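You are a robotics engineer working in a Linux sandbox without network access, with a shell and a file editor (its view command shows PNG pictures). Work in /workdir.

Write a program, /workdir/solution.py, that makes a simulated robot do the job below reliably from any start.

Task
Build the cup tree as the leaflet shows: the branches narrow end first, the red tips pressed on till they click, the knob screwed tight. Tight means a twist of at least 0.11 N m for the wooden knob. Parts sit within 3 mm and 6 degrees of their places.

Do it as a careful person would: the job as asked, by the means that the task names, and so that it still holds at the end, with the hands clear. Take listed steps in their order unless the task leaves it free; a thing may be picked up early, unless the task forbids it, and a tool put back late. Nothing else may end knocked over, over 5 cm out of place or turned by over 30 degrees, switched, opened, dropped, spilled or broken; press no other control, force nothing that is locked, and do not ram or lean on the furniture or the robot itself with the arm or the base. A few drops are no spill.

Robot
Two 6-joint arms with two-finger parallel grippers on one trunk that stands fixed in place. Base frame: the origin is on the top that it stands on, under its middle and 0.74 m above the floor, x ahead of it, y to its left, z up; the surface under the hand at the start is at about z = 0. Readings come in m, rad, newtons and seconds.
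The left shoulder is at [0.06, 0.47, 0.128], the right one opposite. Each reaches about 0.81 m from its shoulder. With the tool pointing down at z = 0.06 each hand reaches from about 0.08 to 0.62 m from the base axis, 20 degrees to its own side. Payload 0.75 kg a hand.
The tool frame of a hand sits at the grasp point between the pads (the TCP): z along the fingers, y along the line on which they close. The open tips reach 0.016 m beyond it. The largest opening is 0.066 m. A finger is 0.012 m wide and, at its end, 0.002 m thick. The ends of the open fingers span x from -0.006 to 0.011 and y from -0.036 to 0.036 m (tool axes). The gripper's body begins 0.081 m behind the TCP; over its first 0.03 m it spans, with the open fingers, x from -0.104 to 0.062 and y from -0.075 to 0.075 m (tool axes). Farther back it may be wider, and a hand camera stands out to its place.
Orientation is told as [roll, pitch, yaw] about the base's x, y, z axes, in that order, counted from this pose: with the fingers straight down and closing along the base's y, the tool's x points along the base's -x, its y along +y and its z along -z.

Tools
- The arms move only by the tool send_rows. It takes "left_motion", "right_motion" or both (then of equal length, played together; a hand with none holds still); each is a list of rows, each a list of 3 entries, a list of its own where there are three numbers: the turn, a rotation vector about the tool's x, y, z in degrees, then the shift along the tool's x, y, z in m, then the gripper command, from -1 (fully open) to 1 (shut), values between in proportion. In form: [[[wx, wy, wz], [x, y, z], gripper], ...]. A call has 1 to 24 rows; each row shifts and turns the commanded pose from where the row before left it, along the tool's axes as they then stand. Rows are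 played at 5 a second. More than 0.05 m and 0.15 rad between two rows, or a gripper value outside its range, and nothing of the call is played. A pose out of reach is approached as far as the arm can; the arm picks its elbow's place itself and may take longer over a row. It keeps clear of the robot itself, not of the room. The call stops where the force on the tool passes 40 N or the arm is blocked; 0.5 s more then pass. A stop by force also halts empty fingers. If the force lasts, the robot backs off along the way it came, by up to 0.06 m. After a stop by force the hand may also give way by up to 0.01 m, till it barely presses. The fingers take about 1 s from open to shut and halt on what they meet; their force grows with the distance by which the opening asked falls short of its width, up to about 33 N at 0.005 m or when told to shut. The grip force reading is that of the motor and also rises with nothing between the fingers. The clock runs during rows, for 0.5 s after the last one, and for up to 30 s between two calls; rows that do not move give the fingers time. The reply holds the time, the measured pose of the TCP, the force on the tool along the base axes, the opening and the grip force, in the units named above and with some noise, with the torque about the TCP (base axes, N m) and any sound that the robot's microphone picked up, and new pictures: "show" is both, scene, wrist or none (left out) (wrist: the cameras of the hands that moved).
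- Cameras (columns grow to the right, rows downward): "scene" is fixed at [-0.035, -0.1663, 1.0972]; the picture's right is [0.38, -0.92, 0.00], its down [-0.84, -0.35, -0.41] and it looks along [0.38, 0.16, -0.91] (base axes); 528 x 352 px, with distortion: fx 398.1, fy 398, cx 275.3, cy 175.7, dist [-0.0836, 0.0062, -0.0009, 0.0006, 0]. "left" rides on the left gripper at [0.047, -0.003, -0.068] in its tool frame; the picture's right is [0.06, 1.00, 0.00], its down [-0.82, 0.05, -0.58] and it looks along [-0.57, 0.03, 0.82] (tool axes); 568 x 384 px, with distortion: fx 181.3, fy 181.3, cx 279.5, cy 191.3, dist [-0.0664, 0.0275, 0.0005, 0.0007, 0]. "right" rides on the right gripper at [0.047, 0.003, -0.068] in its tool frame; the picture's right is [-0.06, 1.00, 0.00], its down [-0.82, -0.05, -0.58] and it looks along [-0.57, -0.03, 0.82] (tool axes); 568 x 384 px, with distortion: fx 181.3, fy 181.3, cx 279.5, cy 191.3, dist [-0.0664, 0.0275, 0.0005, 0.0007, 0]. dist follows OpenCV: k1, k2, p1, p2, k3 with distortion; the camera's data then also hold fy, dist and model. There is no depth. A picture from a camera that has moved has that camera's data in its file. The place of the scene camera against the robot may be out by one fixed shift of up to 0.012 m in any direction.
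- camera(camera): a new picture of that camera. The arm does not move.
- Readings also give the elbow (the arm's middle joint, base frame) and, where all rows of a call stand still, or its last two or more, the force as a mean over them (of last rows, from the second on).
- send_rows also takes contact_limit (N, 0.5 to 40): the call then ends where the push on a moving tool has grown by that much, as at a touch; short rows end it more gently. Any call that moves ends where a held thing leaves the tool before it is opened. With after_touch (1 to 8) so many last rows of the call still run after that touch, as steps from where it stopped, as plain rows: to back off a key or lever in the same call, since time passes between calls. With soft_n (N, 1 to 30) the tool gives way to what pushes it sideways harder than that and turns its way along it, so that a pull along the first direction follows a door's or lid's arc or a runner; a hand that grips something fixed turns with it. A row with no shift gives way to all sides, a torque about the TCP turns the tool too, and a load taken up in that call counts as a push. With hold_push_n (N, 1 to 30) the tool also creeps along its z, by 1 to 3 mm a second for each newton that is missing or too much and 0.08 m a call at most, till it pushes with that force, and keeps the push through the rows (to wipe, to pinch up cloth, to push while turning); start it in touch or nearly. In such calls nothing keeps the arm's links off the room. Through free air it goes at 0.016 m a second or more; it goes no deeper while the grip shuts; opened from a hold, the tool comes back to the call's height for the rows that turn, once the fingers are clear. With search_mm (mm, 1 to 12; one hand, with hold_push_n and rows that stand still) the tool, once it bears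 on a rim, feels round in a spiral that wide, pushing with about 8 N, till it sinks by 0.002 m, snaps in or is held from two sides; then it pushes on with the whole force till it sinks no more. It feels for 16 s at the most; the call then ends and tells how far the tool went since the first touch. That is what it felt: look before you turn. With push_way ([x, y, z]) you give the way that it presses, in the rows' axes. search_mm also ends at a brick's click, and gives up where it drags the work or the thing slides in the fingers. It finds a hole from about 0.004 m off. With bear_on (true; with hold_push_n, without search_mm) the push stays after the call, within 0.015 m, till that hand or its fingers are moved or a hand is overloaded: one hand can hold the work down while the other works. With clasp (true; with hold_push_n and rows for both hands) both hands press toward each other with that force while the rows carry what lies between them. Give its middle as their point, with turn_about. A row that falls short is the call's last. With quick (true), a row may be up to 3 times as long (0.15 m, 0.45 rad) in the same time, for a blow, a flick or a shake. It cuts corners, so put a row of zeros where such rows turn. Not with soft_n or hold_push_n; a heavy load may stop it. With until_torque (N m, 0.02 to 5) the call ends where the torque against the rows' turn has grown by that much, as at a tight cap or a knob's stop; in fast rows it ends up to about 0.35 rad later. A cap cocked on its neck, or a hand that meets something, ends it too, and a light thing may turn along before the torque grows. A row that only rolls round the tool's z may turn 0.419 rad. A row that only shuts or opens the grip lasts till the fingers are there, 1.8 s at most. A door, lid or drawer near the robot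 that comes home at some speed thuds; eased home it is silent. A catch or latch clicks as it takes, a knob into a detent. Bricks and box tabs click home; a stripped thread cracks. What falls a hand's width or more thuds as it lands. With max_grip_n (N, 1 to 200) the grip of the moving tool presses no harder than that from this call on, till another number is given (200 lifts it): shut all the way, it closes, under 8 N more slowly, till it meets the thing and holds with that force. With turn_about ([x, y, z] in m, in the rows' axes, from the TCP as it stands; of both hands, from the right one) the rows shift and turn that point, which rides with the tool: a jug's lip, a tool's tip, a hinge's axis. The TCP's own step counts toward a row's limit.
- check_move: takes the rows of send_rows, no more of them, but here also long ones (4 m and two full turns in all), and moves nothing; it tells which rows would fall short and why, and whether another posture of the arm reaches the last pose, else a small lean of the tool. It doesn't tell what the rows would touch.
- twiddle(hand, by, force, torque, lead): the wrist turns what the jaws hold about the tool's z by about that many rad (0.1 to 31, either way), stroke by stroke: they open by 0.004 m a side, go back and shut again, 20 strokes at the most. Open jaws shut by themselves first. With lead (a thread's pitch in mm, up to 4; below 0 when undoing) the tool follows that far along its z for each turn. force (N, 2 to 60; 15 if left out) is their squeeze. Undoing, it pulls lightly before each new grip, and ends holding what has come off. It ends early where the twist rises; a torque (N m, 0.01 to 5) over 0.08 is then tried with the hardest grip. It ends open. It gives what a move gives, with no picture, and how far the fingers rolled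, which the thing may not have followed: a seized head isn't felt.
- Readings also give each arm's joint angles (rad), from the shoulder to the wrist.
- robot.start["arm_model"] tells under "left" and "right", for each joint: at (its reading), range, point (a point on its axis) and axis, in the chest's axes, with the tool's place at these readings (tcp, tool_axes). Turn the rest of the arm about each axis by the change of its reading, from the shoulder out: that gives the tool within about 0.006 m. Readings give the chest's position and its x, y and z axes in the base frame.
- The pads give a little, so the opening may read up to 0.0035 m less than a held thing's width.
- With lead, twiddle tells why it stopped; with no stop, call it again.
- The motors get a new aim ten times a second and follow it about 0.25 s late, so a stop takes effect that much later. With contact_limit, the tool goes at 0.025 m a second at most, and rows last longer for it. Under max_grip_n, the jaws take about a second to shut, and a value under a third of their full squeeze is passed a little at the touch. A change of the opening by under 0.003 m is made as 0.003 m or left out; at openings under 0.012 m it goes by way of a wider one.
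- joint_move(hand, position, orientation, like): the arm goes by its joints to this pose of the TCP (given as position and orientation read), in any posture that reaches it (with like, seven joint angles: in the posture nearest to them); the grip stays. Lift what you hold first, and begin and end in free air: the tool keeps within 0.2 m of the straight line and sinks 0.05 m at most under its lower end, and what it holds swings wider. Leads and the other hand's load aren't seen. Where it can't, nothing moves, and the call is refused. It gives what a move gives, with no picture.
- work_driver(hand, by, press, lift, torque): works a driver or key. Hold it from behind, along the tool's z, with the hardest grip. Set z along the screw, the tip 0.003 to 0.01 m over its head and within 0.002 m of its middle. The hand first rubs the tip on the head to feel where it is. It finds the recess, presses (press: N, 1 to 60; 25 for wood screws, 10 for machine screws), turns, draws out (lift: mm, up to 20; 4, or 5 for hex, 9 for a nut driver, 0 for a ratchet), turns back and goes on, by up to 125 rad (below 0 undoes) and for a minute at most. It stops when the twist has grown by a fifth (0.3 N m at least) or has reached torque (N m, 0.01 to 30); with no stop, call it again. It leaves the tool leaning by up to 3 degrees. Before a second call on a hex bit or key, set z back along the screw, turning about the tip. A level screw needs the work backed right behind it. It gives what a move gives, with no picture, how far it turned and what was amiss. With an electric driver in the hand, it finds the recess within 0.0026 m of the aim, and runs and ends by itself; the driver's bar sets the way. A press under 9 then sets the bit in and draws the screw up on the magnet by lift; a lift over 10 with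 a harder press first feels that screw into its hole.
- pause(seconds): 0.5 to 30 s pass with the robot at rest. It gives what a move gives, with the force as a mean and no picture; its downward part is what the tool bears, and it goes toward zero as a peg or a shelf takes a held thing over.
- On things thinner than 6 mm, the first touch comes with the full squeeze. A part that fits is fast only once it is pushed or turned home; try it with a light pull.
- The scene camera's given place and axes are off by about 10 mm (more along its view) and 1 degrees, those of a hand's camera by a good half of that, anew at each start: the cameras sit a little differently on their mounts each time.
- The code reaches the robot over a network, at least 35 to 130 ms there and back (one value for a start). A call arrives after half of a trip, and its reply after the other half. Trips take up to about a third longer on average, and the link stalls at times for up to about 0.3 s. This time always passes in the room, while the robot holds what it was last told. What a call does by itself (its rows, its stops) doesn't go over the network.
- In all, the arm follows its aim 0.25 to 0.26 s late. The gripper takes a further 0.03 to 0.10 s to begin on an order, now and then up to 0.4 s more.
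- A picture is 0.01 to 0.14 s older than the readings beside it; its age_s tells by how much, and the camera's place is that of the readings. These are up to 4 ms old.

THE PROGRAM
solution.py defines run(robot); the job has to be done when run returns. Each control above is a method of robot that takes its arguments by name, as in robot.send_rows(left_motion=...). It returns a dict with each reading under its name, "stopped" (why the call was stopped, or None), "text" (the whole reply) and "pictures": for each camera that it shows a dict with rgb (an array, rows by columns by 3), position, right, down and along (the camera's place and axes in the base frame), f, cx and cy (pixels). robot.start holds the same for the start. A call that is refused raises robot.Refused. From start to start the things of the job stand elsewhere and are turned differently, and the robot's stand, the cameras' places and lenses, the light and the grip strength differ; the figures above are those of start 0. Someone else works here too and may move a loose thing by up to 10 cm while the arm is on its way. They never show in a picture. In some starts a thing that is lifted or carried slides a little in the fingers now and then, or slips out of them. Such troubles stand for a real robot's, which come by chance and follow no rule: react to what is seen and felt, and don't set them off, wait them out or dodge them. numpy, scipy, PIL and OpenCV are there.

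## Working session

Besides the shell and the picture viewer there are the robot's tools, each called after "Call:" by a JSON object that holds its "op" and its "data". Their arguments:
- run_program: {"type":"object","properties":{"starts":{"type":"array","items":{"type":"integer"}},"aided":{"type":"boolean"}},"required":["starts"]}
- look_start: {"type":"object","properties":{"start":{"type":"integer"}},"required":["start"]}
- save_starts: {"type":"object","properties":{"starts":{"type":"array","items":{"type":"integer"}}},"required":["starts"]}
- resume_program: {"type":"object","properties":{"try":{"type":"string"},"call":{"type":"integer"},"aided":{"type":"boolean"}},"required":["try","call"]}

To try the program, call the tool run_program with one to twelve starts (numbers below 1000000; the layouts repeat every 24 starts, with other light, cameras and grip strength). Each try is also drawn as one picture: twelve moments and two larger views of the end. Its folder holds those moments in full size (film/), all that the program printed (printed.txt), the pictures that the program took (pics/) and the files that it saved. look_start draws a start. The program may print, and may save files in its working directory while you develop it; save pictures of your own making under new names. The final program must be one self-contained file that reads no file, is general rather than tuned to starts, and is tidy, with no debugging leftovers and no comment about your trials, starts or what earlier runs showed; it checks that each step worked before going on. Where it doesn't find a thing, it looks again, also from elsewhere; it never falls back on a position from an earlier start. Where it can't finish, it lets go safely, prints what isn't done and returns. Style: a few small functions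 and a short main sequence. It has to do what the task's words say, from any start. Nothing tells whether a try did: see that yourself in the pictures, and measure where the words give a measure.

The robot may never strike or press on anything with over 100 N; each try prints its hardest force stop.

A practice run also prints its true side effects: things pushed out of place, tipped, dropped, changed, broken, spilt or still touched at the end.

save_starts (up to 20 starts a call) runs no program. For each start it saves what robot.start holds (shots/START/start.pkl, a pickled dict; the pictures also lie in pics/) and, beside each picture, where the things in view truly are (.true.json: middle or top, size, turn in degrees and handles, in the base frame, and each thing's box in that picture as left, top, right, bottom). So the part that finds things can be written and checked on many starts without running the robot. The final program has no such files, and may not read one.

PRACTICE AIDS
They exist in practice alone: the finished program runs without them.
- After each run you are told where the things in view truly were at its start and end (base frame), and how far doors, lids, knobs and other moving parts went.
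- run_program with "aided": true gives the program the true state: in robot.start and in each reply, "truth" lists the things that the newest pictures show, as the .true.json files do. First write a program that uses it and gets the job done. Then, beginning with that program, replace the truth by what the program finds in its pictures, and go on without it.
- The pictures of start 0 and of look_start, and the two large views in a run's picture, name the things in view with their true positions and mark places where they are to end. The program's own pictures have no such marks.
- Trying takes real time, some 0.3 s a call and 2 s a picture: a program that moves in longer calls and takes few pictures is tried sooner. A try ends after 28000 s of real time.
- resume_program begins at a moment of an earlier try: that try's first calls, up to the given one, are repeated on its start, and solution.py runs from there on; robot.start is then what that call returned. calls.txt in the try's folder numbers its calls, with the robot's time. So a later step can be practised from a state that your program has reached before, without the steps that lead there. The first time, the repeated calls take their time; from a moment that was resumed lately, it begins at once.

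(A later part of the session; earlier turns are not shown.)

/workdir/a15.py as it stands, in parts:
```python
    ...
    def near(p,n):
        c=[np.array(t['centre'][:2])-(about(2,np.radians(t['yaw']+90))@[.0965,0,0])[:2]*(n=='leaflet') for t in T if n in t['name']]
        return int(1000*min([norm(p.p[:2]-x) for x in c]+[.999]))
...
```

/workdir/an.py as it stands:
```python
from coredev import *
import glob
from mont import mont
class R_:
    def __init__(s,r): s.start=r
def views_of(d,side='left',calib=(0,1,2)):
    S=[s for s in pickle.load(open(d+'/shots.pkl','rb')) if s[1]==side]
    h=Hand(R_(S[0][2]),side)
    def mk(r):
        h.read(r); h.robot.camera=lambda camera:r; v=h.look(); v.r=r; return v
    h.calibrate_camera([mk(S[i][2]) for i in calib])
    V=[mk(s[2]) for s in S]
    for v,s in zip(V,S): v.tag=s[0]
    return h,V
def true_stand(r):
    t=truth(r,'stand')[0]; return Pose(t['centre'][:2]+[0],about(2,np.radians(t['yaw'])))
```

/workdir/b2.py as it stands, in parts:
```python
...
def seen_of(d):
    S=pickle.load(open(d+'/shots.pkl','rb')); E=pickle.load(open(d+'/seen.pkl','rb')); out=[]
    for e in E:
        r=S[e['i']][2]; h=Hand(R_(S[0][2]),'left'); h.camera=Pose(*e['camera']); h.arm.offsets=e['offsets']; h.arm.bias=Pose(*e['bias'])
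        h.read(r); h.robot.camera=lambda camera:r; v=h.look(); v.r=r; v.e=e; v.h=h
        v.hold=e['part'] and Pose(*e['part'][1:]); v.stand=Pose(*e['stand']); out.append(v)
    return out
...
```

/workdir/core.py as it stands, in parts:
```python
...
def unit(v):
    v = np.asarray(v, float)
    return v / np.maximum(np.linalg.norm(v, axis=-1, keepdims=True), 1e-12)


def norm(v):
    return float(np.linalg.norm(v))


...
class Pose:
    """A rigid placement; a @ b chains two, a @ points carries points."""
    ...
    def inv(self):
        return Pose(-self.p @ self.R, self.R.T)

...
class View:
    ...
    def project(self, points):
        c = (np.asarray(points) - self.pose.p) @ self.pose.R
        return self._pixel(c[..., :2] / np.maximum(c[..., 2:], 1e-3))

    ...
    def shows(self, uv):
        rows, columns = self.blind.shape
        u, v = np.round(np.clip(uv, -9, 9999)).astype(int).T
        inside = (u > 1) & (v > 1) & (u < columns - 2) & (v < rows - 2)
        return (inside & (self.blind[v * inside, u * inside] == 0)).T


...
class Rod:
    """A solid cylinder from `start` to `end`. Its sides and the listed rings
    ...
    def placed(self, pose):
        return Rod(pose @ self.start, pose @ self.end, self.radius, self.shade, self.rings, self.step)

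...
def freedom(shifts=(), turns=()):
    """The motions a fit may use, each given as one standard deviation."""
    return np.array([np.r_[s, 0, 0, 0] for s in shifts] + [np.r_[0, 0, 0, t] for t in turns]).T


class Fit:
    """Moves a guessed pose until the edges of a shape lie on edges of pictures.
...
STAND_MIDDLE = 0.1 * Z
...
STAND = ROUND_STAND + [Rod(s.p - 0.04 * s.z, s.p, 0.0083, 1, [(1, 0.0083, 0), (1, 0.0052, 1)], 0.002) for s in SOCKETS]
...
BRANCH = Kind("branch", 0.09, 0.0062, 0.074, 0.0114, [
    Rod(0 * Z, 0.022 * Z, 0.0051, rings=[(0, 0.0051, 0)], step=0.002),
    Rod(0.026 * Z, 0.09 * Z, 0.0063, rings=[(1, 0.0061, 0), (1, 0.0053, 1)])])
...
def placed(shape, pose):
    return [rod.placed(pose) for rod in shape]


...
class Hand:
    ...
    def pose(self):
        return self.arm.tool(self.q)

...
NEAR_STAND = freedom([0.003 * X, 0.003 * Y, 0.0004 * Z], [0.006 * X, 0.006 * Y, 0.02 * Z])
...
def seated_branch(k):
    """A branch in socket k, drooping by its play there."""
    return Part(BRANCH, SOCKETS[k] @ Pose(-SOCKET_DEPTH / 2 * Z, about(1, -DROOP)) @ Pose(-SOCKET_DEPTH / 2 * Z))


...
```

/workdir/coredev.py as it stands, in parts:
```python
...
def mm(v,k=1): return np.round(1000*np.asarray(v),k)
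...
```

View /workdir/v/a.png

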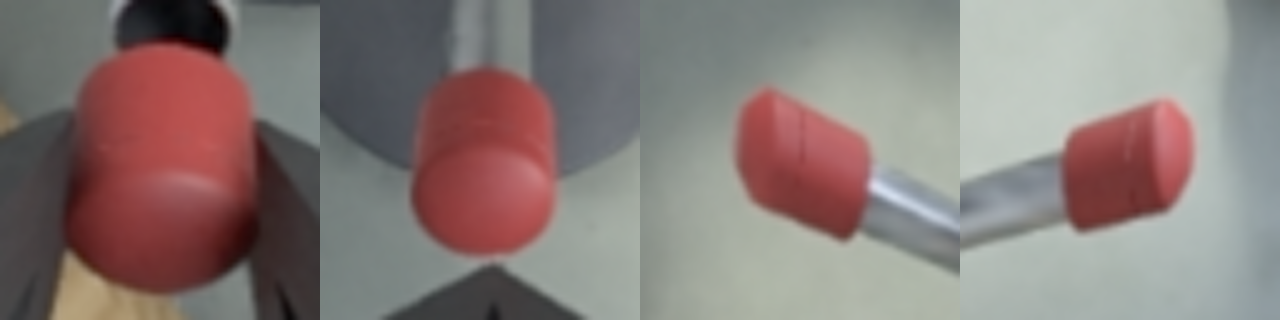

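```bash
cd /workdir && cat > b7.py <<'EOF'
from b2 import *
W=[v for d in ('runs/029_start4','runs/029_start0') for v in seen_of(d) if len(v.e['branches'])==4 and not v.e['part']]
T=[]
for v in W:
    bl=[r for b in v.e['branches'].values() for r in placed(BRANCH.shape,v.stand@Pose(*b))]
    st=Fit([(v,STAND,bl)],v.stand,v.stand@STAND_MIDDLE,NEAR_STAND).pose
    for k in range(4):
        g=st@seated_branch(k).pose@Pose(0.079*Z); uv=v.project(g@(0.01*Z))
        if v.shows(uv[None])[0] and (lambda c:c[0]>1.6*c[1])(v.rgb[int(uv[1]),int(uv[0])]): T.append((v,g,norm(g.p-v.pose.p),np.degrees(np.arccos(unit(v.pose.p-g.p)@g.z))))
print(len(T),[(round(t[2],2),round(t[3])) for t in T])
for r,L,r0 in [(.009,.015,.009),(.009,.017,.009),(.009,.0175,.009),(.0092,.017,.0092),(.0092,.017,.0089),(.0088,.017,.0088),(.009,.0165,.009),(.009,.018,.009)]:
    sh=[Rod(0*Z,L*Z,r,rings=[(0,r0,0),(1,r,0)],step=.0012),Rod(L*Z,.019*Z,.003,step=1)]
    E=[];M=[]
    for v,g,d,a in T:
        f=Fit([(v,sh,())],g,g.p,freedom([0.003*g.R[:,0],0.003*g.R[:,1],0.004*g.z],0.02*g.R.T[:2]),(10,4)); E.append(g.inv@f.pose.p+0.079*Z); M.append(f.match)
    E=np.array(E); near=np.array([t[2]<.125 and t[3]<50 for t in T])
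    print(r,L,r0,'near',near.sum(),np.round(np.mean(np.array(M)[near]),3),mm(E[near].mean(0)),mm(E[near].std(0)),'others',np.round(np.mean(np.array(M)[~near]),3),mm(E[~near].mean(0)),mm(E[~near].std(0)))
EOF
python3 b7.py
```

```text
26 [(0.13, 37), (0.12, 38), (0.13, 36), (0.13, 38), (0.12, 40), (0.13, 37), (0.17, 65), (0.19, 86), (0.13, 38), (0.12, 39), (0.13, 37), (0.22, 74), (0.22, 73), (0.13, 36), (0.21, 74), (0.21, 74), (0.12, 39), (0.22, 75), (0.22, 73), (0.12, 36), (0.14, 39), (0.13, 40), (0.14, 37), (0.14, 38), (0.13, 40), (0.14, 38)]
0.009 0.015 0.009 near 5 0.822 [ 1.6  0.4 81.1] [0.5 1.4 0.6] others 0.796 [ 1.5  0.6 81. ] [0.8 0.8 0.8]
0.009 0.017 0.009 near 5 0.812 [ 0.7  0.3 79.1] [0.5 1.3 0.7] others 0.798 [-0.5  0.6 78.6] [1.7 1.4 0.9]
0.009 0.0175 0.009 near 5 0.799 [ 0.4  0.3 78.6] [0.6 1.3 0.7] others 0.787 [-0.9  0.6 78.1] [1.8 1.6 0.9]
0.0092 0.017 0.0092 near 5 0.818 [-0.6  0.3 77.6] [0.5 1.3 0.7] others 0.802 [-1.9  0.6 77.5] [1.9 1.8 1.1]
0.0092 0.017 0.0089 near 5 0.819 [-0.3  0.3 77.6] [0.5 1.3 0.7] others 0.804 [-1.5  0.6 77.6] [1.9 1.7 1. ]
0.0088 0.017 0.0088 near 5 0.797 [ 1.9  0.4 80.5] [0.6 1.3 0.6] others 0.794 [ 0.8  0.6 79.7] [1.6 1.1 1.1]
0.009 0.0165 0.009 near 5 0.817 [ 0.9  0.4 79.5] [0.5 1.3 0.7] others 0.803 [-0.1  0.6 79.1] [1.4 1.2 0.8]
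0.009 0.018 0.009 near 5 0.787 [ 0.3  0.3 78.2] [0.6 1.3 0.7] others 0.772 [-1.3  0.6 77.6] [2.  1.7 1. ]
```

```bash
cd /workdir && sed -n '/^\[397\] handy/,/^\[412\]/p' runs/029_start0/dbg.txt | cut -c1-150; sed -n '/^\[297\] handy/,/^\[337\]/p' runs/029_start0/dbg.txt | cut -c1-150; ls shots | tr '\n' ' '; ls shots/0 shots/0/*
```

```text
[397] handy {0: 2.17}
[401] see red tip 0.67 78 [ 0.  -0.7  0.5]
[403] see red tip 0.7 78 [-0.4  0.2  1.2]
[409] grip 0.0168 spin 230.0 2.3
[412] hold 0.19 0.68 0.68 1 [ 9.  -0.4 16.2] [-0.  -0.1  0. ] 18.2
[297] handy {0: 2.18, 3: 2.3}
[302] see red tip 0.67 78 [ 0.6 -0.3  0.7]
[304] see red tip 0.69 78 [-0.2 -0.1  1.6]
[306] grip 0.0168 spin 310.0 2.34
[309] hold 0.59 0.64 0.61 1 [ 9.5 -0.1 17.5] [ 0.5 -0.  -0.5] 20.9
[311] hold 0.68 0.7 0.67 2 [ 9.9 -0.1 17.1] [ 0.5 -0.1 -0.5] 22.7
[311] stand 0.74 309 [-0.3 -0.5  0.2] [-0.1  0.1 -0.2]
[311] branch 3 0.82 75 foot [ 0.1  0.3 -1.5] end [ 0.3 -0.6 88.5]
[314] hold 0.66 0.68 0.67 3 [10.  -0.2 16.9] [ 0.5 -0.1 -0.2] 23.0
[314] stand 0.73 300 [-0.  -0.1  0.5] [-0.  0.  0.]
[314] branch 3 0.81 123 foot [0.  0.3 0.3] end [ 1.2 -0.7 90.3]
[314] spot [0. 0. 0.]
[321] crept [-0.8 -0.4  2.9]
[322]   feed 2.0 -0.4 [ 0.3 -0.4  0.4] [-6.  -3.4 -7.3]
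[323]   feed 4.0 -1.3 [0.2 0.1 1.3] [-5.1 -1.  -6.9]
[324] peck [5.2 0.2 2.2]
[325] spot [0. 0. 0.]
[333] crept [ 0.8 -0.2  2.6]
[334]   feed 2.0 -0.2 [-0.2  0.2  0.2] [-6.2 -4.9 -6.2]
[335]   feed 4.0 -0.7 [ 0.3 -0.4  0.7] [-3.4 -1.5 -6.2]
[336] peck [ 3.9 -0.1  2.4]
[337] spot [0. 0. 0.]
0 1 10 11 12 13 14 15 16 17 18 19 2 20 21 22 23 24 25 26 27 28 29 3 30 31 32 33 34 35 36 37 38 39 4 5 6 7 8 9 shots/0/start.pkl

shots/0:
pics
start.pkl

shots/0/pics:
000_left.json
000_left.png
000_left.true.json
000_right.json
000_right.png
000_right.true.json
000_scene.json
000_scene.png
000_scene.true.json
```

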